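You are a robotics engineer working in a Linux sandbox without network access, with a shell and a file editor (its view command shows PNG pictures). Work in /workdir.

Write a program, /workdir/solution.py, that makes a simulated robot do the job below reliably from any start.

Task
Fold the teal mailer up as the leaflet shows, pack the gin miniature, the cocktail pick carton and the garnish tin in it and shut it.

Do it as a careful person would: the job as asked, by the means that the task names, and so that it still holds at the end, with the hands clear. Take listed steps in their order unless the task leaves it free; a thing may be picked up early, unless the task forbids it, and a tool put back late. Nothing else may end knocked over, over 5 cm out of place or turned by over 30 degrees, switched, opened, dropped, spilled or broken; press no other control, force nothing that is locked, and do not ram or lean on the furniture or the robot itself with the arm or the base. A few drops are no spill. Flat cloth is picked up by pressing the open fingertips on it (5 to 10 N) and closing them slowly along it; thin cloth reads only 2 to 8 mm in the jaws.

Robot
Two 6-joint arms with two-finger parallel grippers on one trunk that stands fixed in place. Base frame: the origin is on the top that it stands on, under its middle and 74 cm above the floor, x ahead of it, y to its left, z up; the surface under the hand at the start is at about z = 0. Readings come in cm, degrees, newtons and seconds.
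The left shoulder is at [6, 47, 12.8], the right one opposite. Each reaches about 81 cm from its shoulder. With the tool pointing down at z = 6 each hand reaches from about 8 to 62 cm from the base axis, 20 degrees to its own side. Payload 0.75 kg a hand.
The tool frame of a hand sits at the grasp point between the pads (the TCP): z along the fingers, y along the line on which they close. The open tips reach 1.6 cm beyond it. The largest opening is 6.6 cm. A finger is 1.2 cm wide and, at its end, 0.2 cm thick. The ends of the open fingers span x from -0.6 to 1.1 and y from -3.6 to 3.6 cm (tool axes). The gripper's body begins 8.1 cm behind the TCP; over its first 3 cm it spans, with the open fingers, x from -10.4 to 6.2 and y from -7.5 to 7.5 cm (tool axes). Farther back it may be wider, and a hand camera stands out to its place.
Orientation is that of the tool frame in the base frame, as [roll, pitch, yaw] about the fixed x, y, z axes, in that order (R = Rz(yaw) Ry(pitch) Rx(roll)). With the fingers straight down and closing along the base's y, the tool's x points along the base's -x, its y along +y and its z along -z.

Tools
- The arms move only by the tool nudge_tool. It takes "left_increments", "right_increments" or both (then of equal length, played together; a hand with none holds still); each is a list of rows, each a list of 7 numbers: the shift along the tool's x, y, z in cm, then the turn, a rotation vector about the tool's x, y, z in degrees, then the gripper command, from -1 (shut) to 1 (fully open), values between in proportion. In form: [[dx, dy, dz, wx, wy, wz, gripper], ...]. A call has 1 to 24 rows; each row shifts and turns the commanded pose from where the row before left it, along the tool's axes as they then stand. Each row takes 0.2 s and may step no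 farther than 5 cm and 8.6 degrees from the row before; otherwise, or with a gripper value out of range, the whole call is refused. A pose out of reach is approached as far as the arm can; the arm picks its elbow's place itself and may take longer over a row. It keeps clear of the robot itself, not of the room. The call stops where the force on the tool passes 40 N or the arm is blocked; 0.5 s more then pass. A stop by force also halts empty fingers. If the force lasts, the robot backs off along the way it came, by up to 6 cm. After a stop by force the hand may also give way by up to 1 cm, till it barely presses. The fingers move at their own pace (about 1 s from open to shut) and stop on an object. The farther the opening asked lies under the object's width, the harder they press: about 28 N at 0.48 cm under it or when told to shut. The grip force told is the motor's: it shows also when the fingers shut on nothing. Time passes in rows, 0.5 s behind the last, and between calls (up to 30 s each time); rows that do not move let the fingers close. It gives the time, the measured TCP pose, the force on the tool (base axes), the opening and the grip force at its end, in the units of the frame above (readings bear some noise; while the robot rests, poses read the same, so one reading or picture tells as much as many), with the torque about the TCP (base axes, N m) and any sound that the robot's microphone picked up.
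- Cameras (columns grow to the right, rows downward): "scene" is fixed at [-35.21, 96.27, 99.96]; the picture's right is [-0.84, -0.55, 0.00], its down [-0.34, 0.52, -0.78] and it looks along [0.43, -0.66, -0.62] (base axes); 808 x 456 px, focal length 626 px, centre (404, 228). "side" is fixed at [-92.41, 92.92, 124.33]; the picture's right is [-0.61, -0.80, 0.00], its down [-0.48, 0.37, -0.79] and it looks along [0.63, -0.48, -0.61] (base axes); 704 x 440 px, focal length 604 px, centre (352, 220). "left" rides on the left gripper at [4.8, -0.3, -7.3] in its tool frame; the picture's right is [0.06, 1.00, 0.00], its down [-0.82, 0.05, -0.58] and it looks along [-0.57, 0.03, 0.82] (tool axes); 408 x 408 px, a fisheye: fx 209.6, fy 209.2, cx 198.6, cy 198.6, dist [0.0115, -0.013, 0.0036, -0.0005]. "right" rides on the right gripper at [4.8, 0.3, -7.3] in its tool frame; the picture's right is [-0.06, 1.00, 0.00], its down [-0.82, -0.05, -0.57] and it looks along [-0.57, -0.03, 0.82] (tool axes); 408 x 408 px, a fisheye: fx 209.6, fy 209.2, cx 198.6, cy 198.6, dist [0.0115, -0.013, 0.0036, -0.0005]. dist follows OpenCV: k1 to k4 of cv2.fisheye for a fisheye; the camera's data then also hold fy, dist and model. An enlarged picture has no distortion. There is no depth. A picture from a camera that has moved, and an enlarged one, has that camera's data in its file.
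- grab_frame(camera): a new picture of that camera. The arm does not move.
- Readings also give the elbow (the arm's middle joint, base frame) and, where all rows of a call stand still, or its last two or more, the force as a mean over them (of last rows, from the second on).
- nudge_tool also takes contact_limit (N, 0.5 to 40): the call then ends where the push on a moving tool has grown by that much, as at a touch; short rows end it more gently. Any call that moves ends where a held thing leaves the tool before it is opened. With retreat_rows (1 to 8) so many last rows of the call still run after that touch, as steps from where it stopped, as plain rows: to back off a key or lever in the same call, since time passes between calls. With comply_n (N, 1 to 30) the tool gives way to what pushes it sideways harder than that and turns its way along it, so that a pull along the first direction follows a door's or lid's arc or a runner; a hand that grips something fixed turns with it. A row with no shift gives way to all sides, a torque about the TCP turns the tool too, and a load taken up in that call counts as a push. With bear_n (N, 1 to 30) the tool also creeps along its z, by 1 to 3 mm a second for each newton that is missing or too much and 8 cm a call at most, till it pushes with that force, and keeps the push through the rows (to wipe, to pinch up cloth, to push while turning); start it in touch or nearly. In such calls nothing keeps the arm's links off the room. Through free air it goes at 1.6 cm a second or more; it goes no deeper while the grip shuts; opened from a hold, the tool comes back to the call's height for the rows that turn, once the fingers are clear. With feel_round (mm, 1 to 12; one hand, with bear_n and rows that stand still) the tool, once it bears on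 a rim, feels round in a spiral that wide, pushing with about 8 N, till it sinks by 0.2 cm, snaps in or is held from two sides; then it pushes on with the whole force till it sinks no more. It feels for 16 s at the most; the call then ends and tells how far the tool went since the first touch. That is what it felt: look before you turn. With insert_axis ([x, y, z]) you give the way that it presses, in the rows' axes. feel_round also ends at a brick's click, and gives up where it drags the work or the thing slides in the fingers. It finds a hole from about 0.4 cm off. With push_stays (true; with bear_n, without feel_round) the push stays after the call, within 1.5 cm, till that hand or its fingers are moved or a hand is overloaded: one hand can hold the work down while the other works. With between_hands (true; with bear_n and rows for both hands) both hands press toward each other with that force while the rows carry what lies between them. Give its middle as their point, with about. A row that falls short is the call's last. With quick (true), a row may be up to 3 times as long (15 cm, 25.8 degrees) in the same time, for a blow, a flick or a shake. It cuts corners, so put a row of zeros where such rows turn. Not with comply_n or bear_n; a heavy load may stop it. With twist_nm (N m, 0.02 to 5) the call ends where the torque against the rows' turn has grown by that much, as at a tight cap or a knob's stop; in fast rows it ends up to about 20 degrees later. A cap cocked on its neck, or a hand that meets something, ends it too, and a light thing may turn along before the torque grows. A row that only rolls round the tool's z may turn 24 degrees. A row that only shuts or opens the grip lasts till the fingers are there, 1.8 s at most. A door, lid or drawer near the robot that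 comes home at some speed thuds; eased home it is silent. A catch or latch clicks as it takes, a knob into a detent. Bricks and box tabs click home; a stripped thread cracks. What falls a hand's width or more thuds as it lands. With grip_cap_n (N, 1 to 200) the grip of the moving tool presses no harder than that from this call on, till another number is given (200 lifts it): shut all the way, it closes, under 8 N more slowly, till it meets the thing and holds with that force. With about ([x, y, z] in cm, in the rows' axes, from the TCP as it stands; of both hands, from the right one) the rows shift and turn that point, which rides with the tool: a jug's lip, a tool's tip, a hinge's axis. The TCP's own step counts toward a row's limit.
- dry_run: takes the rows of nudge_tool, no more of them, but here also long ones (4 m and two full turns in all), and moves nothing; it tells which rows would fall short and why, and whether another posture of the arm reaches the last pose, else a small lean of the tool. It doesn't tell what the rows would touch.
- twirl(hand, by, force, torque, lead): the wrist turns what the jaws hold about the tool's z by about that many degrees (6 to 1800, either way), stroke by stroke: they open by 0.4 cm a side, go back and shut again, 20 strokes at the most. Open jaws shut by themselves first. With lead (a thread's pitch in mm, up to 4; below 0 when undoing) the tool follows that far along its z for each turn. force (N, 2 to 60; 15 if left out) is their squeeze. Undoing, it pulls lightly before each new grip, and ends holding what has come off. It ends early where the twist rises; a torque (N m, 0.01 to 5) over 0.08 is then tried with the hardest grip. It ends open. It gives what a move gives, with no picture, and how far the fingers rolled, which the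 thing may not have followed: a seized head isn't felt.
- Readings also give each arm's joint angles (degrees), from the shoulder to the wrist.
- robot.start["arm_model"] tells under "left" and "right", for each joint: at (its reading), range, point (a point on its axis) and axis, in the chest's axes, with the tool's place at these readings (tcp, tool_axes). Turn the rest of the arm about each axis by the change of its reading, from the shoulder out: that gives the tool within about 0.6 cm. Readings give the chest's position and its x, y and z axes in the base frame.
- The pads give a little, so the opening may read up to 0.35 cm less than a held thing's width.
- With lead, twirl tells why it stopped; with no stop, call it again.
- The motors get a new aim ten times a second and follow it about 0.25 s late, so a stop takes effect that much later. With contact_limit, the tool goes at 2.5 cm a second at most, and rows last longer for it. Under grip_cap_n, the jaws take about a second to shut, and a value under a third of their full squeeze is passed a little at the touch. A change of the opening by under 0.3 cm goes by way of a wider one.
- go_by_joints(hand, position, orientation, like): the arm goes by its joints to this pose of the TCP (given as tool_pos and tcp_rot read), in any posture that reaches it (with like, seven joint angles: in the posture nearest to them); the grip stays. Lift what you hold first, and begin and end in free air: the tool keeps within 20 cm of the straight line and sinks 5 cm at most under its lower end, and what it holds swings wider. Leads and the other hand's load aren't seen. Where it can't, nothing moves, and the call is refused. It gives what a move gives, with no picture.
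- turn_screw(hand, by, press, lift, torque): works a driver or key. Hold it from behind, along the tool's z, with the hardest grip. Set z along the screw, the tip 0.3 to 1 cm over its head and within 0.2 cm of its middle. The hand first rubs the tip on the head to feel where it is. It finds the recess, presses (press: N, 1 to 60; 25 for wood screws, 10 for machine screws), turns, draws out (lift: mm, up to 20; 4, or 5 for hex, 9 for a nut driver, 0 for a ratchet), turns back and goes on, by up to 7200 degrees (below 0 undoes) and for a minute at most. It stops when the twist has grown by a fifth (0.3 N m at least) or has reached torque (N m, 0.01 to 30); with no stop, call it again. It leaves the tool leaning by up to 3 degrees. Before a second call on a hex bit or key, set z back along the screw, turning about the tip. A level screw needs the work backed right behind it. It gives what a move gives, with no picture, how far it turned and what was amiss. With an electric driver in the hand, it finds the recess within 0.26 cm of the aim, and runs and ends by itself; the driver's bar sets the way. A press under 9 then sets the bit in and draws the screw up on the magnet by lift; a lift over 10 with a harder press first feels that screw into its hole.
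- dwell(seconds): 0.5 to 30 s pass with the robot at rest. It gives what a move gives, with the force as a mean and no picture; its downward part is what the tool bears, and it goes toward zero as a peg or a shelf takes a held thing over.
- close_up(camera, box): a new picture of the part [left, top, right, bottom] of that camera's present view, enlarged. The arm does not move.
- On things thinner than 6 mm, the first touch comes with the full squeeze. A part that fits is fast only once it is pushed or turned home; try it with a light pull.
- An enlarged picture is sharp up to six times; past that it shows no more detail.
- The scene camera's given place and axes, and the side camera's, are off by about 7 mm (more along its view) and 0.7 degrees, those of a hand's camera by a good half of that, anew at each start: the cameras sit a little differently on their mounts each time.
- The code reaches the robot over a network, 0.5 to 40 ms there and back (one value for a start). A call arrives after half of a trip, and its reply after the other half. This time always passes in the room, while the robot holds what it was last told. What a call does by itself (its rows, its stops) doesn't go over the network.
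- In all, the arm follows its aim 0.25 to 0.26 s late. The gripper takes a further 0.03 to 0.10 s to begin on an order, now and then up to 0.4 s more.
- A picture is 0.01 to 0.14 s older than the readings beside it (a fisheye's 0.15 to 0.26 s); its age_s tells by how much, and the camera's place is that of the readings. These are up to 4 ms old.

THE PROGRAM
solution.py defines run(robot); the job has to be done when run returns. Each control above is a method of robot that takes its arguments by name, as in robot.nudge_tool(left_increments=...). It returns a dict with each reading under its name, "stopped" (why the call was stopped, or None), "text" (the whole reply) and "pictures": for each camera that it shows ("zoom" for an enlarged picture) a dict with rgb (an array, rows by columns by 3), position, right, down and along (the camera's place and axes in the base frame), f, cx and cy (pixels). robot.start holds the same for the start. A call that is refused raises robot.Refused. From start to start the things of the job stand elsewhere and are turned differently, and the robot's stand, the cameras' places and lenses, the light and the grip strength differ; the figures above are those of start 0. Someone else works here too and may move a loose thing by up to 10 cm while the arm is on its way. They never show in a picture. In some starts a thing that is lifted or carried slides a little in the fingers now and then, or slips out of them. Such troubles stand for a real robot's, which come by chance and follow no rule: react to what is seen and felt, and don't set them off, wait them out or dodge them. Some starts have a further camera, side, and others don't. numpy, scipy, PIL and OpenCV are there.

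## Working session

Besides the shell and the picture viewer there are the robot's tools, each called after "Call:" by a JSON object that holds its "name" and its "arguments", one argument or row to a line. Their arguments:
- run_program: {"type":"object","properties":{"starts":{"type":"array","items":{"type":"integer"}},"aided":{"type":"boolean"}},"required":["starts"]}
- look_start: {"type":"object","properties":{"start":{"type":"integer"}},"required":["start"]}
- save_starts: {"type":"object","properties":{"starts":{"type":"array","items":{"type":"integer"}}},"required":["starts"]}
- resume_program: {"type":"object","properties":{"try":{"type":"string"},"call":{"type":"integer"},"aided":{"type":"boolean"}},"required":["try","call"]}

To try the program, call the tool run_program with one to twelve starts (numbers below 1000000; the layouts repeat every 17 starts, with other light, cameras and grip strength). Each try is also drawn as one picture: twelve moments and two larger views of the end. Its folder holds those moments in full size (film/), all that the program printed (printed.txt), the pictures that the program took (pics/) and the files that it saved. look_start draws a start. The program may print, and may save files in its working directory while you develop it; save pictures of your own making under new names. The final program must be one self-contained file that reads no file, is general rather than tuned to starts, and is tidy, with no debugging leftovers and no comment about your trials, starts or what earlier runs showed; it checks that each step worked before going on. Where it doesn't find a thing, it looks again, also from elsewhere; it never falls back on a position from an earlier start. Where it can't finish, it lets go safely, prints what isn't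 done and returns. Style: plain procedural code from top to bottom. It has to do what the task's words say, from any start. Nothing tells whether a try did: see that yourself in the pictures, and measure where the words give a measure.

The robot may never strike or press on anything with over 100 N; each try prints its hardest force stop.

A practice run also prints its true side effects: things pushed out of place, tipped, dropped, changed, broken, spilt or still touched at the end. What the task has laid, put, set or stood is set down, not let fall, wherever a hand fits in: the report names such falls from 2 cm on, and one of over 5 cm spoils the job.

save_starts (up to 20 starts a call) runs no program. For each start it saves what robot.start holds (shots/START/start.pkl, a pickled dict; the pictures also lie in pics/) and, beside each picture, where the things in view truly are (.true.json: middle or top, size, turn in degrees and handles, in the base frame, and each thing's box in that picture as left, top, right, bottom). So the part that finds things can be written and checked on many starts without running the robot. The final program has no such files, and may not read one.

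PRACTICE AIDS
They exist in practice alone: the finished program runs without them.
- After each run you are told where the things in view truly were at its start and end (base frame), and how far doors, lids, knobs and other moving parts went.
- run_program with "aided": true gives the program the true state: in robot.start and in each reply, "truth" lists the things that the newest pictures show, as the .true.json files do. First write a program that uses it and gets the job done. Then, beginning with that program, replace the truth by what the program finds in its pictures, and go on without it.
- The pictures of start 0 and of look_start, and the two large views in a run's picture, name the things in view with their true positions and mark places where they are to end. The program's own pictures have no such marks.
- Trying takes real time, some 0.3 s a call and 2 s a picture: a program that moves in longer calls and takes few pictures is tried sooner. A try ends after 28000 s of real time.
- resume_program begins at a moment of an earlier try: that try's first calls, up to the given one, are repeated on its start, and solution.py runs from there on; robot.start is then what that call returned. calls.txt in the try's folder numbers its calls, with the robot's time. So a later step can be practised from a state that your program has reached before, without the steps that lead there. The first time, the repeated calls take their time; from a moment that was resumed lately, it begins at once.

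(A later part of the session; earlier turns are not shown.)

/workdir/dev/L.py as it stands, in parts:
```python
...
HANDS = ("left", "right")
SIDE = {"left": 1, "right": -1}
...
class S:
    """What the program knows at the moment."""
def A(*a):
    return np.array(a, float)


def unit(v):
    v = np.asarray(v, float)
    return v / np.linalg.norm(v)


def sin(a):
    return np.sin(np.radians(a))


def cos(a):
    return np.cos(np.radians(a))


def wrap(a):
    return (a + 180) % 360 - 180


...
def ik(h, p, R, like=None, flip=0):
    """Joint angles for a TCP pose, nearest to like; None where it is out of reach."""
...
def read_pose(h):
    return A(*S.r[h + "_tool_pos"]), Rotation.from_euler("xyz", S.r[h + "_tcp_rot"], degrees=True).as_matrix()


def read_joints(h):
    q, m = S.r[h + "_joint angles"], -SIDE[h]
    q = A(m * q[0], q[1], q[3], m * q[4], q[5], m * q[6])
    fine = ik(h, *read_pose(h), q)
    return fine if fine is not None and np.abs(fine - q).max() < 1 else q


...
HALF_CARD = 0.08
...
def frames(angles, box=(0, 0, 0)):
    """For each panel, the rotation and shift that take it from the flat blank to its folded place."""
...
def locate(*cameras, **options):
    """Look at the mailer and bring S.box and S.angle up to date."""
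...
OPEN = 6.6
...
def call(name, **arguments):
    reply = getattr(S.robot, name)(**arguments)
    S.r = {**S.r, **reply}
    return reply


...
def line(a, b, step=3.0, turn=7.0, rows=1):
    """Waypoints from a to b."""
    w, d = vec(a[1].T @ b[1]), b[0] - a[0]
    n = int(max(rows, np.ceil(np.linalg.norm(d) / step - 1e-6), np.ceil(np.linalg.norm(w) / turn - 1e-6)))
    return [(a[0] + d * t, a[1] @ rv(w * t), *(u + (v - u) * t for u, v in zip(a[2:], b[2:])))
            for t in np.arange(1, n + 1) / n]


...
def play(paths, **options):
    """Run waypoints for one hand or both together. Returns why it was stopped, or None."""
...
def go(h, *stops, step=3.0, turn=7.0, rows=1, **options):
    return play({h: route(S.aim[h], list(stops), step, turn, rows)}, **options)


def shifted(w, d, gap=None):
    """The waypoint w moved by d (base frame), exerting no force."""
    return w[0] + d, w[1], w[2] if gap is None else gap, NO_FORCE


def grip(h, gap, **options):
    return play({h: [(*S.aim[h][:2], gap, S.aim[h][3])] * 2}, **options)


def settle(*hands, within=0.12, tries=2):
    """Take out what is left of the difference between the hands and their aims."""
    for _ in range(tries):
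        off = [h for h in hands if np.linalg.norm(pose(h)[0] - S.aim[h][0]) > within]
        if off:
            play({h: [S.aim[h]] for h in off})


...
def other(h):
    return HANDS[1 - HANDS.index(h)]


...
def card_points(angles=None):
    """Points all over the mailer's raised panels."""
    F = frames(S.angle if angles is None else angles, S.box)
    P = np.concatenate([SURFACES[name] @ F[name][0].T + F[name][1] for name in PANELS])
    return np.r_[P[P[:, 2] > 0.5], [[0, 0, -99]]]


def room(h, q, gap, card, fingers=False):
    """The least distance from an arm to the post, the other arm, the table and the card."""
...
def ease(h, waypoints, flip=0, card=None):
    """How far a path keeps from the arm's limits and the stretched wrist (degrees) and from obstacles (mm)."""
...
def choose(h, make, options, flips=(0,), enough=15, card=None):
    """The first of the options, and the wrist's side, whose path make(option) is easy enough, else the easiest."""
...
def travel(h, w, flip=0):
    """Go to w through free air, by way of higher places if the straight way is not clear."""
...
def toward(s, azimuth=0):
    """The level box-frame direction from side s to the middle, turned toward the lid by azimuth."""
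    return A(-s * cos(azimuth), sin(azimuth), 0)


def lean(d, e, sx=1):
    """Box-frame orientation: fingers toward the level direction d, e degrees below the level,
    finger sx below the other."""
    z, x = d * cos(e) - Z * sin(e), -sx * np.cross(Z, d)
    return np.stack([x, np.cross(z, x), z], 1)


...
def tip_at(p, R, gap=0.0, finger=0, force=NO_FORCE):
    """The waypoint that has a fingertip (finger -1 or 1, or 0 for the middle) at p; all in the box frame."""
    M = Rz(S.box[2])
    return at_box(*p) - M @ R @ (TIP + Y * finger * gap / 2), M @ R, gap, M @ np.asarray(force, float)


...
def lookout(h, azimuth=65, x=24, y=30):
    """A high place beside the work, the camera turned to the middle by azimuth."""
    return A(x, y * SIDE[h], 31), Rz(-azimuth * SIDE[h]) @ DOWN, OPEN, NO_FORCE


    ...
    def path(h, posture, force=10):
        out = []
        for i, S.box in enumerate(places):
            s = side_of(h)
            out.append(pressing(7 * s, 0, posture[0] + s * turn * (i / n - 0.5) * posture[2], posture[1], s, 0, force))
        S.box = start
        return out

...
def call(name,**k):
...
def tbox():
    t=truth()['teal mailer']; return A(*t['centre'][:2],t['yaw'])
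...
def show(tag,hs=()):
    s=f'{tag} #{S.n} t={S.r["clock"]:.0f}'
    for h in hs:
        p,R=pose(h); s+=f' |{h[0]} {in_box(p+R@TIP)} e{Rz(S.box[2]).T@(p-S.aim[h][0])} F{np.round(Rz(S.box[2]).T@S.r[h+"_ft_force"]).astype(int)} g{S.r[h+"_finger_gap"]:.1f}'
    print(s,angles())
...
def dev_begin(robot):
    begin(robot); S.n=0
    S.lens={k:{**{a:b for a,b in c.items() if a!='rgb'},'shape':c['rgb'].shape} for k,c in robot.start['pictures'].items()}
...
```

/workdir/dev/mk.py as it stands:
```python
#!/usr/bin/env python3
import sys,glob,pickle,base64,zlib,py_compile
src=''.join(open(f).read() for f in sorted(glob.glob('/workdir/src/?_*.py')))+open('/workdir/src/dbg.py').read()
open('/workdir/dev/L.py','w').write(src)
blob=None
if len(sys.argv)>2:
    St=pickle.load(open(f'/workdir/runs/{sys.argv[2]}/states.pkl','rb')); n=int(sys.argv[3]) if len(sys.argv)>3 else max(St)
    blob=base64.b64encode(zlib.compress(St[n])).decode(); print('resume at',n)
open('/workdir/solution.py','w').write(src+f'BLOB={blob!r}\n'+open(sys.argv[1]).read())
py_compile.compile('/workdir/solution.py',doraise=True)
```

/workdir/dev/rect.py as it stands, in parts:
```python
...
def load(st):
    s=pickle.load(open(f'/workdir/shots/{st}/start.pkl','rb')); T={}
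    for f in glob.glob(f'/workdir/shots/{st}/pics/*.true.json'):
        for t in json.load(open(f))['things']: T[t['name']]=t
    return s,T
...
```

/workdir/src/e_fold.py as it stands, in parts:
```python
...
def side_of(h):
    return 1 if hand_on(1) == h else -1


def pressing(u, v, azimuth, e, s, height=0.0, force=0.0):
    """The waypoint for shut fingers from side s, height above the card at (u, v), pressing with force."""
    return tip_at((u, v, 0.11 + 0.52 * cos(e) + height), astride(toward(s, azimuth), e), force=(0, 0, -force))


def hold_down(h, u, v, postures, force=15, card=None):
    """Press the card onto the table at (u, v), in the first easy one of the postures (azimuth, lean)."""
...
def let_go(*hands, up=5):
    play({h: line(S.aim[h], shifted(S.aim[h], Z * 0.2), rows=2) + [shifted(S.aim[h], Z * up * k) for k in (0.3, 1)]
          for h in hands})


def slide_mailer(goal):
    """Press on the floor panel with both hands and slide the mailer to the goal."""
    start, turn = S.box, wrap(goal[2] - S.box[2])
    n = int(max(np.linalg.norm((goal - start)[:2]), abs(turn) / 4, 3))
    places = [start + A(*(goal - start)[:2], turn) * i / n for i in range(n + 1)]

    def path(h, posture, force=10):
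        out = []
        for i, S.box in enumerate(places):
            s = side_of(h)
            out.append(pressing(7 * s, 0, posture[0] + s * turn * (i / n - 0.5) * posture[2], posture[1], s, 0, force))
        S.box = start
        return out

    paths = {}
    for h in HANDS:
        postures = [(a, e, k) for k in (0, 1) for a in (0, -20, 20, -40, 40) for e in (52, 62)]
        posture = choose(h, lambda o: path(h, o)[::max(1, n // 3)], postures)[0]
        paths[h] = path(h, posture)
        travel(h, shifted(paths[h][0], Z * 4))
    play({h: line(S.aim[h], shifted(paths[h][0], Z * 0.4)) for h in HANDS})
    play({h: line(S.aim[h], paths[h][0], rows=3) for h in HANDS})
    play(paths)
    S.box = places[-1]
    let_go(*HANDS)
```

Call:
{"name": "run_program", "arguments": {
  "starts": [11,12],
  "aided": true
}}

```text
start 11: the program ran to its end; ended at 67 s after 44 calls; force stops 1, the hardest at 40 N; side effects: none; picture: runs/020_start11/film.png
truly, at the start (base frame, cm): teal mailer middle [22.3, -3.8, 0.1], turned 90.0 degrees; gin miniature middle [4.4, -24.8, 1.0], turned -37.0 degrees; teal mailer inside top [21.9, -3.8, 0.2], turned 90.0 degrees; cocktail pick carton middle [4.9, 29.5, 0.9], turned 106.0 degrees; garnish tin middle [20.1, 25.2, 0.9], turned -96.0 degrees; teal mailer front wall middle [30.3, -3.8, 0.1], turned to 0.0 degrees (shut 90.0, open 0.0); teal mailer left front ear middle [30.2, -14.5, 0.1], turned to -0.0 degrees (shut 90.0, open 0.0); teal mailer right front ear middle [30.2, 6.9, 0.1], turned to -0.0 degrees (shut 90.0, open 0.0); teal mailer left outer wall middle [22.3, -15.1, 0.1], turned to -0.0 degrees (shut 90.0, open 0.0); teal mailer right inner wall middle [22.4, 13.3, 0.1],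 turned to 0.0 degrees (shut 90.0, open 0.0); teal mailer right wall top middle [22.4, 10.4, 0.1], turned to 0.0 degrees (shut 90.0, open 0.0); teal mailer left wall top middle [22.3, -18.0, 0.1], turned to 0.0 degrees (shut 90.0, open 0.0); teal mailer right outer wall middle [22.3, 7.5, 0.1], turned to -0.0 degrees (shut 90.0, open 0.0); teal mailer left inner wall middle [22.3, -20.9, 0.1], turned to 0.0 degrees (shut 90.0, open 0.0); teal mailer back wall middle [14.3, -3.8, 0.1], turned to -0.0 degrees (shut 90.0, open 0.0); teal mailer left back ear middle [14.4, -14.5, 0.1], turned to 0.0 degrees (shut 90.0, open 0.0)
truly, at the end (base frame, cm): teal mailer middle [22.6, -3.3, 0.1], turned 90.0 degrees; gin miniature middle [4.4, -24.8, 1.0], turned -37.0 degrees; teal mailer inside top [22.2, -3.3, 0.2], turned 90.0 degrees; cocktail pick carton middle [4.9, 29.5, 0.9], turned 106.0 degrees; garnish tin middle [20.1, 25.2, 0.9], turned -96.0 degrees; teal mailer right outer wall middle [22.5, 8.0, 0.1], turned to 0.0 degrees (shut 90.0, open 0.0); teal mailer left outer wall middle [22.6, -14.6, 0.1], turned to 0.1 degrees (shut 90.0, open 0.0); teal mailer left wall top middle [22.6, -17.5, 0.1], turned to -0.0 degrees (shut 90.0, open 0.0); teal mailer right wall top middle [22.5, 10.9, 0.1], turned to -0.0 degrees (shut 90.0, open 0.0); teal mailer left back ear middle [14.7, -14.0, 0.1], turned to 0.0 degrees (shut 90.0, open 0.0); teal mailer right back ear middle [14.7, 7.4, 0.1], turned to 0.2 degrees (shut 90.0, open 0.0); teal mailer right front ear middle [30.4, 7.4, 0.1], turned to 0.2 degrees (shut 90.0, open 0.0); teal mailer left front ear middle [30.5, -14.0, 0.1], turned to 0.0 degrees (shut 90.0, open 0.0); teal mailer left inner wall middle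 [22.6, -20.4, 0.1], turned to -0.0 degrees (shut 90.0, open 0.0); teal mailer right inner wall middle [22.5, 13.8, 0.1], turned to -0.0 degrees (shut 90.0, open 0.0); teal mailer back wall middle [14.5, -3.3, 0.1], turned to -0.0 degrees (shut 90.0, open 0.0)
truly, parts that move: teal mailer front wall turns from 90 (shut) to 0 (open) degrees: 0 at the start, 0 to 0 on the way, 0 at the end; teal mailer left front ear turns from 90 (shut) to 0 (open) degrees: -0 at the start, -0 to -0 on the way, 0 at the end; teal mailer right front ear turns from 90 (shut) to 0 (open) degrees: -0 at the start, -0 to 0.2 on the way, 0.2 at the end; teal mailer left outer wall turns from 90 (shut) to 0 (open) degrees: -0 at the start, -0 to 0.1 on the way, 0.1 at the end; teal mailer right inner wall turns from 90 (shut) to 0 (open) degrees: 0 at the start, 0 to 0 on the way, -0 at the end; teal mailer right wall top turns from 90 (shut) to 0 (open) degrees: 0 at the start, 0 to 0 on the way, -0 at the end; teal mailer left wall top turns from 90 (shut) to 0 (open) degrees: 0 at the start, 0 to 0 on the way, -0 at the end; teal mailer right outer wall turns from 90 (shut) to 0 (open) degrees: -0 at the start, -0 to -0 on the way, 0 at the end
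[20.5 -2.5 90. ] [22.3 -3.8 90. ]
10 0.33 [22.77 -3.62 89.76] [22.3 -3.8 90. ]
cal #37 t=53  M[22.3, -3.8, 0.1]y90t0
  STOP 42 stopped in row 4 (right hand): the force on the tool passed its limit at 40 N (the readings are from after the stop); the commanded pose is now the measured one
   42 stops so far: 1, the hardest at 40 N
slid #44 t=67 |l [0.59 3.04 5.07] e[ 0.02  0.1  -0.58] F[ 1  0 -6] g0.0 |r [-13.54   3.1    5.46] e[-0.04  0.16 -0.13] F[-1  0 -6] g0.0  M[22.6, -3.3, 0.1]y90t0
[25.77  3.38 90.  ]

start 12: the program ran to its end; ended at 67 s after 44 calls; force stops 0; side effects: none; picture: runs/020_start12/film.png
truly, at the start (base frame, cm): teal mailer middle [18.4, -3.7, 0.1], turned 109.0 degrees; gin miniature middle [4.1, -30.8, 1.0], turned -63.0 degrees; teal mailer inside top [18.0, -3.8, 0.2], turned 109.0 degrees; cocktail pick carton middle [25.3, 19.9, 0.9], turned 121.0 degrees; garnish tin middle [7.9, 32.2, 0.9], turned -118.0 degrees; teal mailer left front ear middle [29.3, -11.3, 0.1], turned to -0.0 degrees (shut 90.0, open 0.0); teal mailer front wall middle [26.0, -1.1, 0.1], turned to 0.0 degrees (shut 90.0, open 0.0); teal mailer left outer wall middle [22.0, -14.4, 0.1], turned to -0.0 degrees (shut 90.0, open 0.0); teal mailer left wall top middle [23.0, -17.2, 0.1], turned to 0.0 degrees (shut 90.0, open 0.0); teal mailer left inner wall middle [23.9, -19.9, 0.1], turned to 0.0 degrees (shut 90.0, open 0.0); teal mailer right front ear middle [22.4, 8.9, 0.1], turned to -0.0 degrees (shut 90.0, open 0.0); teal mailer left back ear middle [14.3, -16.3, 0.1], turned to 0.0 degrees (shut 90.0, open 0.0); teal mailer back wall middle [10.8, -6.3, 0.1], turned to -0.0 degrees (shut 90.0, open 0.0); teal mailer right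 inner wall middle [12.9, 12.5, 0.1], turned to 0.0 degrees (shut 90.0, open 0.0); teal mailer right wall top middle [13.8, 9.8, 0.1], turned to 0.0 degrees (shut 90.0, open 0.0); teal mailer right outer wall middle [14.8, 7.0, 0.1], turned to -0.0 degrees (shut 90.0, open 0.0)
truly, at the end (base frame, cm): teal mailer middle [20.2, 2.1, 0.1], turned 101.0 degrees; gin miniature middle [4.1, -30.8, 1.0], turned -63.0 degrees; teal mailer inside top [19.8, 2.1, 0.2], turned 101.0 degrees; cocktail pick carton middle [25.9, 20.7, 0.9], turned 132.0 degrees; garnish tin middle [7.9, 32.2, 0.9], turned -118.0 degrees; teal mailer right outer wall middle [18.2, 13.2, 0.1], turned to 0.0 degrees (shut 90.0, open 0.0); teal mailer left outer wall middle [22.3, -9.0, 0.1], turned to 0.0 degrees (shut 90.0, open 0.0); teal mailer right front ear middle [26.0, 14.1, 0.1], turned to 0.6 degrees (shut 90.0, open 0.0); teal mailer right wall top middle [17.6, 16.1, 0.1], turned to 0.0 degrees (shut 90.0, open 0.0); teal mailer left wall top middle [22.8, -11.8, 0.1], turned to 0.0 degrees (shut 90.0, open 0.0); teal mailer left back ear middle [14.4, -9.8, 0.1], turned to 0.1 degrees (shut 90.0, open 0.0); teal mailer left front ear middle [29.9, -6.9, 0.1], turned to 0.0 degrees (shut 90.0, open 0.0); teal mailer right inner wall middle [17.1, 19.0, 0.1], turned to 0.0 degrees (shut 90.0, open 0.0); teal mailer front wall middle [28.1, 3.6, 0.1], turned to 0.4 degrees (shut 90.0, open 0.0); teal mailer back wall middle [12.3, 0.7, 0.1], turned to -0.0 degrees (shut 90.0, open 0.0); teal mailer left inner wall middle [23.4, -14.7, 0.1], turned to 0.0 degrees (shut 90.0, open 0.0)
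truly, parts that move: teal mailer left front ear turns from 90 (shut) to 0 (open) degrees: -0 at the start, -0 to -0 on the way, 0 at the end; teal mailer front wall turns from 90 (shut) to 0 (open) degrees: 0 at the start, 0 to 0.4 on the way, 0.4 at the end; teal mailer left outer wall turns from 90 (shut) to 0 (open) degrees: -0 at the start, -0 to 0.1 on the way, 0 at the end; teal mailer left wall top turns from 90 (shut) to 0 (open) degrees: 0 at the start, 0 to 0 on the way, 0 at the end; teal mailer left inner wall turns from 90 (shut) to 0 (open) degrees: 0 at the start, 0 to 0 on the way, 0 at the end; teal mailer right front ear turns from 90 (shut) to 0 (open) degrees: -0 at the start, -0 to 0.6 on the way, 0.6 at the end; teal mailer left back ear turns from 90 (shut) to 0 (open) degrees: 0 at the start, 0 to 0.1 on the way, 0.1 at the end; teal mailer back wall turns from 90 (shut) to 0 (open) degrees: -0 at the start, -0 to -0 on the way, -0 at the end
[ 19.  -4. 110.] [ 18.4  -3.7 109. ]
10 0.33 [ 17.87  -3.92 108.86] [ 18.4  -3.7 109. ]
cal #37 t=53  M[18.4, -3.7, 0.1]y109t0
slid #44 t=67 |l [ 6.86 -0.05  5.49] e[-0.13 -0.05  0.13] F[ 1  0 -5] g0.0 |r [-6.98 -0.01  5.26] e[ 0.01 -0.   -0.17] F[ 0  0 -4] g0.0  M[20.2, 2.1, 0.1]y101t0
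[20.87  3.08 90.  ]
```

```bash
cd /workdir && cat > dev/lg.py <<'E'
import sys; sys.path.insert(0,'/workdir/dev')
from L import *
Lg=pickle.load(open(f'/workdir/runs/{sys.argv[1]}/log.pkl','rb'))
np.set_printoptions(precision=1)
for n,d in Lg:
    if int(sys.argv[2])<=n<=int(sys.argv[3]):
        print(n,*[f'{h[0]} q{d[h][1].round().astype(int)} lag{d[h][0]-d[h][1]} F{d[h][2][:3].round().astype(int)}' for h in HANDS if len(sys.argv)<5 or h[0]==sys.argv[4]])
E
python3 dev/lg.py 020_start11 39 44;  python3 dev/lg.py 020_start12 39 44; tail -8 runs/020_start12/calls.txt | cut -c1-200
```

```text
39 l q[-62  12 117 -46  24  71] lag[-0.4  0.5  0.6 -0.7 -0.5  0.2] F[0 1 2] r q[ 54   2 132  58  27 -85] lag[ 0.2  0.9  0.3 -0.2 -0.3  0.6] F[2 0 4]
40 l q[-63  17 118 -58  20  84] lag[-0.2  0.6  1.  -2.  -0.1  1.8] F[0 0 2] r q[  55    8  134   74   23 -103] lag[-0.1  1.3  0.2 -0.1  0.1  0.2] F[1 2 4]
41 l q[-63  18 119 -62  20  88] lag[-0.2  2.   1.2 -0.5 -0.2  0.3] F[-1  4 17] r q[  55    9  134   76   23 -104] lag[-0.3  2.4  0.8 -0.  -0.2 -0.5] F[-1  0 15]
42 l q[-62  17 120 -62  21  88] lag[0. 0. 0. 0. 0. 0.] F[-2  6  2] r q[  55    9  133   75   23 -102] lag[0. 0. 0. 0. 0. 0.] F[3 6 1]
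43 l q[-62  11 118 -44  25  69] lag[ 0.3 -1.9 -0.6  0.   1.3  0.2] F[ 0  1 -6] r q[ 55   2 130  52  28 -78] lag[-0.  -0.7 -0.7 -0.2  0.  -0.1] F[ 0 -1 -6]
39 l q[-80  10 116  11  26 -19] lag[-0.   0.4  0.2 -1.7 -0.3  1.3] F[1 0 3] r q[ 52   4 128  60  37 -98] lag[ 0.3  0.9  0.4  0.4 -0.6 -0.1] F[0 1 4]
40 l q[-80  15 118  14  20 -22] lag[-0.1  0.6  0.4 -1.9 -0.5  1.5] F[ 1 -1  4] r q[  52   10  130   68   33 -108] lag[ 0.2  0.9  0.7  1.  -0.6 -0.6] F[1 1 4]
41 l q[-80  15 118  15  19 -23] lag[-0.1  1.8  0.7 -2.6 -0.4  2.2] F[-2  6 20] r q[  52   11  130   70   33 -110] lag[ 0.1  2.1  0.9 -0.  -0.5 -0.3] F[ 2 -2 19]
42 l q[-62   8 129 -35  21  57] lag[ 0.5 -0.3  0.9 -1.6  0.8  2. ] F[ 1 -7  2] r q[ 62  15 123  72  16 -87] lag[ 0.7  2.6 -0.1  0.4 -0.4 -0.5] F[ -2 -14  16]
43 l q[-61   1 126 -26  29  47] lag[ 0.1 -1.2 -0.7 -0.   0.7 -0.2] F[ 0  1 -5] r q[ 63   8 121  50  21 -64] lag[ 0.1 -1.1 -0.6 -0.5  0.6  0.6] F[ 0  0 -4]
37 53.0 s nudge_tool
38 57.4 s nudge_tool
39 61.5 s nudge_tool
40 62.5 s nudge_tool
41 63.6 s nudge_tool
42 65.8 s nudge_tool
43 67.1 s nudge_tool
44 67.1 s grab_frame
```

```bash
cd /workdir && python3 - <<'E'
s=open('src/e_fold.py').read()
a=s.index('def slide_mailer')
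s=s[:a]+'''def slide_mailer(goal, force=7):
    """Press on the flat card with both hands and slide the mailer to the goal."""
    start, turn = S.box, wrap(goal[2] - S.box[2])
    n = int(max(np.linalg.norm((goal - start)[:2]) / 0.8, abs(turn) / 3, 4))
    places = [start + A(*(goal - start)[:2], turn) * i / n for i in range(n + 1)]

    def path(h, option):
        u, v, azimuth, e = option
        s, out = side_of(h), []
        for i, S.box in enumerate(places):
            out.append(pressing(u * s, v, azimuth + s * turn * (i / n - 0.5), e, s, 0, force))
        S.box = start
        return out

    paths = {}
    for h in HANDS:
        options = [(u, v, a, e) for u, v in ((17, 0), (17, 3), (11.5, 0), (11.5, 3), (6.5, 3))
                   for a in (0, -25, 25, -50, 50) for e in (65, 55, 78)]
        path_h = path(h, choose(h, lambda o: path(h, o)[::max(1, n // 3)], options)[0])
        travel(h, shifted(path_h[0], Z * 4))
        paths[h] = path_h[:1] + [(*b[:3], b[3] + 0.7 * force * unit(b[0] - a[0])) for a, b in zip(path_h, path_h[1:])]
    play({h: line(S.aim[h], shifted(paths[h][0], Z * 0.4)) for h in HANDS})
    play({h: line(S.aim[h], paths[h][0], rows=2) + paths[h] for h in HANDS})
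    S.box = places[-1]
    let_go(*HANDS)
'''
open('src/e_fold.py','w').write(s)
E
cat > dev/e13.py <<'E'
def main():
    for g in(A(25,3,90),A(22,-2,110),A(24,0,90)):
        call('grab_frame',camera='scene'); S.box=tbox()
        slide_mailer(g)
        call('grab_frame',camera='scene'); show('slid'); print(g)
E
python3 dev/mk.py dev/e13.py 020_start11 37; python3 dev/mock.py 11
```

```text
resume at 37
[25.  3. 90.]
[ 22.  -2. 110.]
[24.  0. 90.]
mock ok t= 26 calls 58
```

Call:
{"name": "resume_program", "arguments": {
  "try": "020_start11",
  "call": 37,
  "aided": true
}}

```text
start 11: the program ran to its end; ended at 79 s after 21 calls; force stops 0; side effects: none; picture: runs/021_start11/film.png
truly, at the start (base frame, cm): teal mailer middle [22.3, -3.8, 0.1], turned 90.0 degrees; gin miniature middle [4.4, -24.8, 1.0], turned -37.0 degrees; teal mailer inside top [21.9, -3.8, 0.2], turned 90.0 degrees; cocktail pick carton middle [4.9, 29.5, 0.9], turned 106.0 degrees; garnish tin middle [20.1, 25.2, 0.9], turned -96.0 degrees; teal mailer front wall middle [30.3, -3.8, 0.1], turned to 0.0 degrees (shut 90.0, open 0.0); teal mailer left front ear middle [30.2, -14.5, 0.1], turned to -0.0 degrees (shut 90.0, open 0.0); teal mailer right front ear middle [30.2, 6.9, 0.1], turned to -0.0 degrees (shut 90.0, open 0.0); teal mailer left outer wall middle [22.3, -15.1, 0.1], turned to -0.0 degrees (shut 90.0, open 0.0); teal mailer right inner wall middle [22.4, 13.3, 0.1], turned to 0.0 degrees (shut 90.0, open 0.0); teal mailer right wall top middle [22.4, 10.4, 0.1], turned to 0.0 degrees (shut 90.0, open 0.0); teal mailer left wall top middle [22.3, -18.0, 0.1], turned to 0.0 degrees (shut 90.0, open 0.0); teal mailer right outer wall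 middle [22.3, 7.5, 0.1], turned to -0.0 degrees (shut 90.0, open 0.0); teal mailer left inner wall middle [22.3, -20.9, 0.1], turned to 0.0 degrees (shut 90.0, open 0.0); teal mailer back wall middle [14.3, -3.8, 0.1], turned to -0.0 degrees (shut 90.0, open 0.0); teal mailer left back ear middle [14.4, -14.5, 0.1], turned to 0.0 degrees (shut 90.0, open 0.0)
truly, at the end (base frame, cm): teal mailer middle [23.8, -0.2, 0.1], turned 94.0 degrees; gin miniature middle [4.4, -24.8, 1.0], turned -37.0 degrees; teal mailer inside top [23.4, -0.2, 0.2], turned 94.0 degrees; cocktail pick carton middle [4.9, 29.5, 0.9], turned 106.0 degrees; garnish tin middle [20.1, 25.2, 0.9], turned -96.0 degrees; teal mailer left inner wall middle [24.9, -17.3, 0.1], turned to 0.0 degrees (shut 90.0, open 0.0); teal mailer right inner wall middle [22.7, 16.9, 0.1], turned to 0.1 degrees (shut 90.0, open 0.0); teal mailer left wall top middle [24.7, -14.4, 0.1], turned to -0.0 degrees (shut 90.0, open 0.0); teal mailer right wall top middle [22.9, 14.0, 0.1], turned to -0.1 degrees (shut 90.0, open 0.0); teal mailer left outer wall middle [24.5, -11.5, 0.1], turned to -0.0 degrees (shut 90.0, open 0.0); teal mailer right outer wall middle [23.0, 11.1, 0.1], turned to -0.0 degrees (shut 90.0, open 0.0); teal mailer left back ear middle [16.6, -11.4, 0.1], turned to 0.1 degrees (shut 90.0, open 0.0); teal mailer right front ear middle [31.0, 11.0, 0.1], turned to 0.0 degrees (shut 90.0, open 0.0); teal mailer right back ear middle [15.2, 9.9, 0.1], turned to 0.1 degrees (shut 90.0, open 0.0); teal mailer left front ear middle [32.4, -10.3, 0.1], turned to 0.1 degrees (shut 90.0, open 0.0); teal mailer left lid wing middle [8.3, -11.0, 0.1], turned to 0.1 degrees (shut 90.0, open 0.0)
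truly, parts that move: teal mailer front wall turns from 90 (shut) to 0 (open) degrees: 0 at the start, 0 to 0 on the way, 0 at the end; teal mailer left front ear turns from 90 (shut) to 0 (open) degrees: -0 at the start, -0 to 0.1 on the way, 0.1 at the end; teal mailer right front ear turns from 90 (shut) to 0 (open) degrees: -0 at the start, -0 to -0 on the way, 0 at the end; teal mailer left outer wall turns from 90 (shut) to 0 (open) degrees: -0 at the start, -0 to -0 on the way, -0 at the end; teal mailer right inner wall turns from 90 (shut) to 0 (open) degrees: 0 at the start, 0 to 0.3 on the way, 0.1 at the end; teal mailer right wall top turns from 90 (shut) to 0 (open) degrees: 0 at the start, -0.3 to 0 on the way, -0.1 at the end; teal mailer left wall top turns from 90 (shut) to 0 (open) degrees: 0 at the start, -0.2 to 0 on the way, -0 at the end; teal mailer right outer wall turns from 90 (shut) to 0 (open) degrees: -0 at the start, -0 to -0 on the way, -0 at the end
slid #44 t=65  M[25.0, 2.2, 0.1]y91t0
[25.  3. 90.]
slid #51 t=72  M[23.4, -1.0, 0.1]y103t0
[ 22.  -2. 110.]
slid #58 t=79  M[23.8, -0.2, 0.1]y94t0
[24.  0. 90.]
```

```bash
cd /workdir && cat >> src/e_fold.py <<'E'


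# ---------------------------------------------------------------- folding

def swept(*changes):
    """Points on the card in its present shape and in each of the changed ones."""
    return np.concatenate([card_points({**S.angle, **change}) for change in ({},) + changes])


def arc(hinge, d, a, r):
    """The point r from a crease on a panel that lay behind it, looking along d, and is turned up by a."""
    return A(*hinge, 0.05) - d * r * cos(a) + Z * r * sin(a)


def peel_path(hinge, d, length, e, sx, top, radius):
    """The lower open finger lifts a flat panel by its edge, gets under it, and turns it up to the angle top."""
    R = lean(d, e, sx)
    path = [tip_at(arc(hinge, d, 0, length + 0.8) + Z * z, R, OPEN, sx) for z in (3.5, 0.5)]
    path += [tip_at(arc(hinge, d, 0, r) - Z * 0.05, R, OPEN, sx, (0, 0, -4))
             for r in np.r_[length + 0.8, np.linspace(length + 0.8, length - 0.45, 6)]]
    for a in np.r_[2.5:30:2.5, np.linspace(30, top, int(np.ceil((top - 30) / 7)) + 1)]:
        path.append(tip_at(arc(hinge, d, a, np.interp(a, [25, 55], [length - 0.45, radius])), R, OPEN, sx))
    return path


def peel(h, hinge, d, length, postures, top, radius, flips=(0,)):
    """Look closely at a flat panel's edge, then lift the panel. Returns the posture (lean, lower finger)."""
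    def path(posture):
        return peel_path(hinge, d, length, *posture, top, radius)

    posture, flip = choose(h, lambda o: path(o)[::4] + path(o)[-1:], postures, flips)
    travel(h, shifted(path(posture)[0], Z * 3), flip)
    play({h: [S.aim[h]]})
    locate(h)
    go(h, *path(posture)[:2])
    settle(h)
    play({h: path(posture)[2:]})
    return posture


def fold_front(h):
    s = side_of(h)
    hold_down(other(h), -6 * s, 2.5, [(a, e) for e in (50, 58) for a in (0, -15, 15, -30)],
              card=swept(*[{"front": a} for a in (60, 90, 120, 157)]))
    show('held',HANDS)
    e, sx = peel(h, (5 * s, -5.35), Y, 5.35, [(e, sx) for e in (70, 76, 82) for sx in (-s, s)], 157, 4.2)
    print(e,sx); show('folded',HANDS)
    call("dwell", seconds=5)
    R = lean(Y, e, sx)
    play({h: [tip_at(arc((5 * s, -5.35), Y, a, r), R, OPEN, sx) for a, r in
              ((145, 4.2), (130, 4.2), (115, 4.3), (100, 4.4), (85, 4.6), (78, 6), (82, 9))]})
    S.angle["front"] = 92
    show('released',HANDS)
    locate(h); print(S.angle,S.box)


def wing_grip(s, sx, tilt, angles, gap, finger=0, depth=2.0):
    """The waypoint for fingers that reach over a lid wing toward its crease, turned by tilt from square."""
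    R, t = frames(angles)["wing", s]
    return tip_at(R @ A(s * (7.7 + depth), 17, HALF_CARD) + t, R @ lean(toward(s, -tilt), 0, sx), gap, finger)


def back_poses(s):
    """Crease angles on the way of the back wall's fold."""
    keys = np.array([(0, 0, 50), (30, 0, 45), (60, -5, 25), (90, -15, 5), (120, -45, 0), (157, -80, 0)])
    return [{"back": b, "lid": np.interp(b, keys[:, 0], keys[:, 1]), ("wing", s): np.interp(b, keys[:, 0], keys[:, 2])}
            for b in np.linspace(0, 157, 41)]


def fold_back(h):
    s, g, poses = side_of(h), other(h), back_poses(side_of(h))

    def lift(option):
        return [wing_grip(s, *option, {**S.angle, **angles}, 0) for angles in poses]

    hold_down(g, -4 * s, 16, [(a, e) for e in (50, 58) for a in (0, 15, -15, 30, 45)])
    for sx in (1,-1):
        print(sx,[[round(ease(h,lift((sx,t))[::4],f)) for t in (0,10,20,30)] for f in (0,1)])
    (sx, tilt), flip = choose(h, lambda o: lift(o)[::4], [(sx, t) for t in (20, 10, 30, 0) for sx in (1, -1)], (0, 1))
    print(sx,tilt,flip)
    peel(h, (7.7 * s, 17.2), toward(s), 4.6, [(50, sx)], 45, 3.9, (flip,))
    show('peeled',HANDS)
    S.angle["wing", s] = 50
    go(h, wing_grip(s, sx, tilt, S.angle, OPEN, sx), step=0.5, turn=4)
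    play({h: [wing_grip(s, sx, tilt, S.angle, gap, sx) for gap in np.r_[np.linspace(OPEN, 0, 14), 0, 0]]})
    show('gripped',HANDS)
    let_go(g)
    hold_down(g, -6.5 * s, -2, [(a, e) for e in (50, 58) for a in (0, 15, -15)], card=swept(*poses[10:32:4]))
    path = lift((sx, tilt))
    for i in range(0,41,10):
        play({h: path[i:i+10]}); show('lift',HANDS)
    call("dwell", seconds=5)
    call('grab_frame',camera='scene')
    end = {**S.angle, "back": 92, "lid": -45, ("wing", s): 5}
    play({h: [wing_grip(s, sx, tilt, {k: a + (poses[-1].get(k, a) - a) * t for k, a in end.items()}, 0)
              for t in np.linspace(1, 0, 14)]})
    S.angle = end
    grip(h, 2)
    go(h, shifted(S.aim[h], -5 * S.aim[h][1][:, 2]))
    show('released',HANDS)
E
cat > dev/e14.py <<'E'
def main():
    call('grab_frame',camera='scene'); S.box=tbox()
    travel('right',lookout('right'))
    fold_front('right')
    travel('right',lookout('right')); let_go('left')
    call('grab_frame',camera='scene'); show('end')
    fold_back('right')
    call('grab_frame',camera='scene'); show('end')
E
python3 dev/mk.py dev/e14.py 021_start11; python3 dev/mock.py 11
```

```text
resume at 58
70 1
{'front': 92} [22.3 -3.8 90. ]
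1 [[-99, -99, -99, 2], [1, -99, -99, -99]]
-1 [[-99, -99, -99, -99], [-99, -99, -99, -99]]
1 30 0
Traceback (most recent call last):
  File "/workdir/solution.py", line 1016, in run
    main()
    ~~~~^^
  File "/workdir/solution.py", line 1027, in main
    fold_back('right')
    ~~~~~~~~~^^^^^^^^^
  File "/workdir/solution.py", line 945, in fold_back
    peel(h, (7.7 * s, 17.2), toward(s), 4.6, [(50, sx)], 45, 3.9, (flip,))
    ~~~~^^^^^^^^^^^^^^^^^^^^^^^^^^^^^^^^^^^^^^^^^^^^^^^^^^^^^^^^^^^^^^^^^^
  File "/workdir/solution.py", line 895, in peel
    posture, flip = choose(h, lambda o: path(o)[::4] + path(o)[-1:], postures, flips)
                    ~~~~~~^^^^^^^^^^^^^^^^^^^^^^^^^^^^^^^^^^^^^^^^^^^^^^^^^^^^^^^^^^^
  File "/workdir/solution.py", line 635, in choose
    raise GiveUp("the %s arm finds no posture for the next move" % h)
<run_path>.GiveUp: the right arm finds no posture for the next move

mock ok t= 46 calls 84
```

```bash
cd /workdir && cat > dev/off.py <<'E'
from rect import *
def setup(box,st=11):
    s,T=load(st)
    class R: start=s
    dev_begin(R); S.box=A(*box)
    for h in HANDS: put(h,lookout(h,65,24,45))
def put(h,w,flip=0):
    q=ik(h,*w[:2],flip=flip); m=-SIDE[h]
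    S.r[h+'_tool_pos']=w[0]; S.r[h+'_tcp_rot']=Rotation.from_matrix(w[1]).as_euler('xyz',degrees=True); S.r[h+'_joint angles']=[m*q[0],q[1],0,q[2],m*q[3],q[4],m*q[5]]
    S.aim[h]=w; S.sent[h]=w[:2]
def qs(h,path,flip=0):
    for w in path:
        q=ik(h,*w[:2],flip=flip); print('  ',None if q is None else (q.round().astype(int).tolist(),round(room(h,q,w[2],card_points()),1)))
E
cat > dev/t4.py <<'E'
from off import *
h='right'
for box in ((23,0,90),(23,8,90)):
  setup(box); s=side_of(h)
  for sx in(1,):
   for tilt in (0,-20):
    print(box,sx,tilt); qs(h,peel_path((7.7*s,17.2),toward(s),4.6,45,sx,45,3.9)[2::18]+[wing_grip(s,sx,tilt,a,0) for a in back_poses(s)[::8]],1)
E
cd dev; python3 t4.py
```

```text
(23, 0, 90) 1 0
   ([92, -2, 150, 5, -13, -94], np.float64(3.7))
   ([91, -4, 145, 9, -6, -98], np.float64(4.3))
   ([91, 2, 143, 7, -5, -96], np.float64(4.0))
   ([66, -2, 141, -90, -38, 5], np.float64(8.2))
   ([53, 5, 148, -65, -64, -6], np.float64(7.2))
   ([53, 11, 153, -43, -77, -4], np.float64(5.8))
   ([50, 16, 152, -41, -80, -6], np.float64(4.6))
   ([46, 23, 148, -44, -83, -7], np.float64(2.4))
(23, 0, 90) 1 -20
   ([92, -2, 150, 5, -13, -94], np.float64(3.7))
   ([91, -4, 145, 9, -6, -98], np.float64(4.3))
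   ([74, 6, 140, -90, -30, -14], np.float64(3.6))
   ([56, 11, 136, -92, -64, -6], np.float64(5.9))
   ([48, 23, 141, -72, -90, -16], np.float64(4.4))
   ([51, 32, 146, -48, -107, -14], np.float64(1.8))
   ([48, 36, 144, -47, -109, -15], np.float64(0.4))
   ([45, 41, 140, -50, -110, -15], np.float64(-1.9))
(23, 8, 90) 1 0
   ([91, 9, 133, 6, -8, -95], np.float64(0.6))
   ([91, 8, 128, 21, -2, -111], np.float64(0.1))
   ([91, 13, 126, 160, -1, 110], np.float64(0.4))
   ([72, 9, 126, -92, -34, 12], np.float64(4.1))
   ([62, 13, 134, -58, -57, -3], np.float64(7.2))
   ([63, 17, 139, -34, -69, -2], np.float64(5.8))
   ([61, 21, 138, -31, -71, -4], np.float64(4.6))
   ([57, 26, 135, -34, -74, -3], np.float64(2.4))
(23, 8, 90) 1 -20
   ([91, 9, 133, 6, -8, -95], np.float64(0.6))
   ([91, 8, 128, 21, -2, -111], np.float64(0.1))
   ([78, 16, 123, -100, -28, 0], np.float64(1.7))
   ([63, 20, 120, -90, -60, 2], np.float64(4.2))
   ([58, 28, 128, -63, -84, -9], np.float64(4.4))
   ([61, 34, 133, -37, -98, -8], np.float64(1.8))
   ([59, 37, 131, -35, -100, -9], np.float64(0.4))
   ([56, 42, 127, -37, -101, -7], np.float64(-1.9))
```

```bash
cd /workdir && cat > dev/t4.py <<'E'
from off import *
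import L
def poses(s,keys):
    keys=np.array(keys)
    return [{"back": b, "lid": np.interp(b, keys[:, 0], keys[:, 1]), ("wing", s): np.interp(b, keys[:, 0], keys[:, 2])} for b in np.linspace(0, 157, 21)]
for box,h in (((23,0,90),'right'),((23,0,90),'left'),((15,-12,-90),'right')):
  setup(box); s=side_of(h)
  for sx in(1,-1):
   for w0 in (65,72,80):
    keys=[(0,0,w0),(30,0,w0),(60,-5,45),(90,-15,15),(120,-45,0),(157,-80,0)]
    print(box,h,sx,w0,round(ease(h,peel_path((7.7*s,17.2),toward(s),4.6,w0,sx,w0,3.5)[::4])),[round(ease(h,[wing_grip(s,sx,t,a,0) for a in poses(s,keys)])) for t in (0,10,15,20,25,30)])
setup((23,0,90));h='right';s=-1
qs(h,[wing_grip(s,-1,20,a,0) for a in poses(s,[(0,0,75),(30,0,75),(60,-5,45),(90,-15,15),(120,-45,0),(157,-80,0)])[::2]])
E
cd dev; sed -i 's/round(room(h,q,w\[2\],card_points()),1)/float(round(room(h,q,w[2],card_points()),1))/' off.py; python3 t4.py
```

```text
(23, 0, 90) right 1 65 15 [-99, -99, -3, 1, 6, 10]
(23, 0, 90) right 1 72 7 [-99, -99, -3, 0, -3, -5]
(23, 0, 90) right 1 80 -7 [-99, -99, -12, -17, -20, -22]
(23, 0, 90) right -1 65 18 [-30, -9, 3, 15, 15, 12]
(23, 0, 90) right -1 72 12 [-30, -9, 3, 3, -1, -4]
(23, 0, 90) right -1 80 0 [-30, -9, -8, -13, -18, -21]
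(23, 0, 90) left 1 65 18 [-30, -9, 3, 15, 15, 12]
(23, 0, 90) left 1 72 12 [-30, -9, 3, 3, -1, -4]
(23, 0, 90) left 1 80 0 [-30, -9, -8, -13, -18, -21]
(23, 0, 90) left -1 65 15 [-99, -99, -3, 1, 6, 10]
(23, 0, 90) left -1 72 7 [-99, -99, -3, 0, -3, -5]
(23, 0, 90) left -1 80 -7 [-99, -99, -12, -17, -20, -22]
(15, -12, -90) right 1 65 -1 [-99, -99, -99, -99, -99, -99]
(15, -12, -90) right 1 72 14 [-99, -99, -99, -99, -99, -99]
(15, -12, -90) right 1 80 27 [-99, -99, -99, -99, -99, -99]
(15, -12, -90) right -1 65 47 [-99, -1, 7, 13, 15, 18]
(15, -12, -90) right -1 72 51 [-99, -99, 6, 13, 15, 18]
(15, -12, -90) right -1 80 57 [-99, -99, 4, 13, 15, 18]
   ([102, 11, 120, -33, 44, 128], -0.3)
   ([91, 4, 118, -7, 43, 100], 2.4)
   ([78, 3, 116, 17, 49, 76], 6.3)
   ([67, -3, 125, 44, 44, 56], 9.4)
   ([57, -4, 133, 70, 45, 39], 9.9)
   ([53, -5, 141, 93, 46, 29], 7.4)
   ([52, -5, 147, 113, 45, 22], 5.7)
   ([55, -4, 150, 129, 43, 12], 4.8)
   ([56, -2, 151, 140, 45, 5], 3.8)
   ([53, 1, 150, 137, 47, 6], 2.8)
   ([51, 5, 149, 136, 50, 5], 1.5)
```

```bash
cd /workdir && python3 - <<'E'
s=open('src/e_fold.py').read()
s=s.replace("keys = np.array([(0, 0, 50), (30, 0, 45), (60, -5, 25), (90, -15, 5), (120, -45, 0), (157, -80, 0)])","keys = np.array([(0, 0, 62), (30, 0, 62), (60, -5, 42), (90, -15, 15), (120, -45, 0), (157, -80, 0)])")
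a=s.index("    for sx in (1,-1):\n        print(sx,[["); b=s.index("    show('peeled'")
s=s[:a]+'''    sx, tilt = SIDE[h], 25
    print(ease(h,lift((sx,tilt))[::4]))
    peel(h, (7.7 * s, 17.2), toward(s), 4.6, [(62, sx)], 55, 3.6)
'''+s[b:]
s=s.replace('S.angle["wing", s] = 50','S.angle["wing", s] = 62')
open('src/e_fold.py','w').write(s)
E
python3 dev/mk.py dev/e14.py 021_start11; python3 dev/mock.py 11
```

```text
resume at 58
70 1
{'front': 92} [22.3 -3.8 90. ]
10.258938207872347
   !! 106 {'right': ('LIMIT/SING', array([  81.,  -14.,  163., -173.,   39.,  -50.]))}
   !! 107 {'right': ('LIMIT/SING', array([  81.,  -15.,  163., -174.,   38.,  -50.]))}
mock ok t= 90 calls 109
```

```bash
cd /workdir && sed -i 's/end = {\*\*S.angle, "back": 92, "lid": -45, ("wing", s): 5}/end = {**S.angle, "back": 98, "lid": -42, ("wing", s): 15}/' src/e_fold.py && python3 dev/mk.py dev/e14.py 021_start11; python3 dev/mock.py 11
```

```text
resume at 58
70 1
{'front': 92} [22.3 -3.8 90. ]
10.258938207872347
mock ok t= 90 calls 109
```

Call:
{"name": "resume_program", "arguments": {
  "try": "021_start11",
  "call": 58,
  "aided": true
}}

```text
start 11: the program ran to its end; ended at 169 s after 50 calls; force stops 1, the hardest at 40 N; side effects: kit box is still touched; picture: runs/022_start11/film.png
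truly, at the start (base frame, cm): teal mailer middle [22.3, -3.8, 0.1], turned 90.0 degrees; gin miniature middle [4.4, -24.8, 1.0], turned -37.0 degrees; teal mailer inside top [21.9, -3.8, 0.2], turned 90.0 degrees; cocktail pick carton middle [4.9, 29.5, 0.9], turned 106.0 degrees; garnish tin middle [20.1, 25.2, 0.9], turned -96.0 degrees; teal mailer front wall middle [30.3, -3.8, 0.1], turned to 0.0 degrees (shut 90.0, open 0.0); teal mailer left front ear middle [30.2, -14.5, 0.1], turned to -0.0 degrees (shut 90.0, open 0.0); teal mailer right front ear middle [30.2, 6.9, 0.1], turned to -0.0 degrees (shut 90.0, open 0.0); teal mailer left outer wall middle [22.3, -15.1, 0.1], turned to -0.0 degrees (shut 90.0, open 0.0); teal mailer right inner wall middle [22.4, 13.3, 0.1], turned to 0.0 degrees (shut 90.0, open 0.0); teal mailer right wall top middle [22.4, 10.4, 0.1], turned to 0.0 degrees (shut 90.0, open 0.0); teal mailer left wall top middle [22.3, -18.0, 0.1], turned to 0.0 degrees (shut 90.0, open 0.0); teal mailer right outer wall middle [22.3, 7.5, 0.1], turned to -0.0 degrees (shut 90.0, open 0.0); teal mailer left inner wall middle [22.3, -20.9, 0.1], turned to 0.0 degrees (shut 90.0, open 0.0); teal mailer back wall middle [14.3, -3.8, 0.1], turned to -0.0 degrees (shut 90.0, open 0.0); teal mailer left back ear middle [14.4, -14.5, 0.1], turned to 0.0 degrees (shut 90.0, open 0.0)
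truly, at the end (base frame, cm): teal mailer middle [23.5, -0.1, 0.1], turned 92.0 degrees; gin miniature middle [4.4, -24.8, 1.0], turned -37.0 degrees; teal mailer inside top [23.1, -0.1, 0.2], turned 92.0 degrees; cocktail pick carton middle [4.9, 29.5, 0.9], turned 106.0 degrees; garnish tin middle [20.1, 25.2, 0.9], turned -96.0 degrees; teal mailer right front ear middle [29.3, 10.7, 2.6], turned to -13.3 degrees (shut 90.0, open 0.0); teal mailer right outer wall middle [23.1, 11.2, 0.1], turned to 0.0 degrees (shut 90.0, open 0.0); teal mailer front wall middle [29.1, 0.1, 2.8], turned to 84.2 degrees (shut 90.0, open 0.0); teal mailer right wall top middle [23.0, 14.1, 0.1], turned to -0.1 degrees (shut 90.0, open 0.0); teal mailer right inner wall middle [22.9, 17.0, 0.1], turned to 0.1 degrees (shut 90.0, open 0.0); teal mailer right back ear middle [15.3, 10.3, 0.1], turned to 0.1 degrees (shut 90.0, open 0.0); teal mailer back wall middle [15.5, -0.4, 0.1], turned to 0.0 degrees (shut 90.0, open 0.0); teal mailer left back ear middle [16.0, -11.0, 0.1], turned to 0.2 degrees (shut 90.0, open 0.0); teal mailer left inner wall middle [24.1, -17.2, 0.1], turned to 0.0 degrees (shut 90.0, open 0.0); teal mailer left wall top middle [24.0, -14.3, 0.1], turned to -0.0 degrees (shut 90.0, open 0.0); teal mailer left outer wall middle [23.9, -11.4, 0.1], turned to 0.0 degrees (shut 90.0, open 0.0)
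truly, parts that move: teal mailer front wall turns from 90 (shut) to 0 (open) degrees: 0 at the start, 0 to 151.3 on the way, 84.2 at the end; teal mailer left front ear turns from 90 (shut) to 0 (open) degrees: -0 at the start, -32 to 0.1 on the way, -13.3 at the end; teal mailer right front ear turns from 90 (shut) to 0 (open) degrees: -0 at the start, -32 to -0 on the way, -13.3 at the end; teal mailer left outer wall turns from 90 (shut) to 0 (open) degrees: -0 at the start, -0 to 0.1 on the way, 0 at the end; teal mailer right inner wall turns from 90 (shut) to 0 (open) degrees: 0 at the start, 0 to 0.3 on the way, 0.1 at the end; teal mailer right wall top turns from 90 (shut) to 0 (open) degrees: 0 at the start, -0.3 to 0 on the way, -0.1 at the end; teal mailer left wall top turns from 90 (shut) to 0 (open) degrees: 0 at the start, -0.2 to 0 on the way, -0 at the end; teal mailer right outer wall turns from 90 (shut) to 0 (open) degrees: -0 at the start, -0 to -0 on the way, 0 at the end
held #64 t=87 |l [5.98 2.55 0.33] e[-0.01  0.06 -0.12] F[-5 -1 14] g0.0 |r [-30.22   1.83  29.56] e[-0.17 -0.21  0.16] F[ 2 -1 -2] g6.5  M[23.8, -0.2, 0.1]y94t0
70 1
folded #73 t=105 |l [5.7  3.14 0.32] e[ 0.06  0.13 -0.13] F[-3 -1 18] g0.0 |r [-4.93  1.43  3.53] e[ 0.05 -0.16  0.72] F[-1 -4 12] g6.5 F=146 lfe=-12 rfe=-12 M[23.5, -0.2, 0.1]y92t0
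released #75 t=113 |l [5.71 3.15 0.32] e[ 0.06  0.13 -0.12] F[-2  0 19] g0.0 |r [-4.73 -3.11  9.61] e[ 0.29  0.38 -0.48] F[ 0  1 -4] g6.5 F=87 lfe=-13 rfe=-13 M[23.5, -0.2, 0.1]y92t0
{'front': np.float64(83.77822456723479)} [23.54 -0.8  90.86]
end #80 t=121 F=87 rfe=-13 M[23.5, -0.1, 0.1]y92t0
14.961133637542588
  STOP 90 stopped in row 8 (right hand): the force on the tool passed its limit at 40 N (the readings are from after the stop); the commanded pose is now the measured one
   90 stops so far: 1, the hardest at 40 N
peeled #90 t=134 |l [ 3.65 16.28  0.38] e[ 0.02 -0.09 -0.06] F[ 3 -1  5] g0.0 |r [-9.89 16.99  1.53] e[0. 0. 0.] F[-3  0  7] g6.5  M[23.5, -0.1, 0.1]y92t0
gripped #92 t=140 |l [ 3.62 16.28  0.41] e[-0.   -0.09 -0.03] F[ 1 -1  2] g0.0 |r [-8.71 16.76  1.76] e[-0.06 -0.24 -0.08] F[ 8  1 -2] g0.0  M[23.5, -0.1, 0.1]y92t0
lift #98 t=150 |l [ 6.54 -1.8   0.33] e[ 0.06  0.18 -0.13] F[-3 -3  8] g0.0 |r [-8.48 14.1   8.16] e[0.26 0.15 0.01] F[ 8 -1 -1] g0.0 F=84 rfe=-13 M[23.5, -0.1, 0.1]y92t0
lift #99 t=152 |l [ 6.55 -1.8   0.33] e[ 0.07  0.18 -0.13] F[-2 -2  9] g0.0 |r [-9.43  8.62 11.61] e[0.01 0.03 0.25] F[1 0 4] g0.0 F=84 rfe=-13 M[23.5, -0.1, 0.1]y92t0
lift #100 t=155 |l [ 6.55 -1.79  0.33] e[ 0.07  0.19 -0.13] F[-2 -2  9] g0.0 |r [-9.71  4.79 11.09] e[-0.02  0.09 -0.01] F[-1 -2  3] g0.0 F=84 rfe=-13 M[23.5, -0.1, 0.1]y92t0
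lift #101 t=157 |l [ 6.55 -1.79  0.33] e[ 0.07  0.19 -0.13] F[-3 -3  9] g0.0 |r [-9.64  2.11  8.79] e[0.06 0.12 0.17] F[-5  4  4] g0.0 F=84 lfe=-13 rfe=-13 M[23.5, -0.1, 0.1]y92t0
lift #102 t=158 |l [ 6.56 -1.79  0.33] e[ 0.08  0.19 -0.13] F[-2 -2  9] g0.0 |r [-9.69  1.73  8.36] e[ 0.01 -0.07  0.06] F[-4  6  3] g0.0 F=84 lfe=-13 rfe=-13 M[23.5, -0.1, 0.1]y92t0
released #107 t=169 |l [ 6.58 -1.78  0.33] e[ 0.09  0.2  -0.13] F[ 1 -1  9] g0.0 |r [-13.86   7.94  13.39] e[0.15 0.06 0.07] F[ 6 -3 -3] g2.0 F=84 rfe=-13 M[23.5, -0.1, 0.1]y92t0
end #108 t=169 F=84 rfe=-13 M[23.5, -0.1, 0.1]y92t0
```

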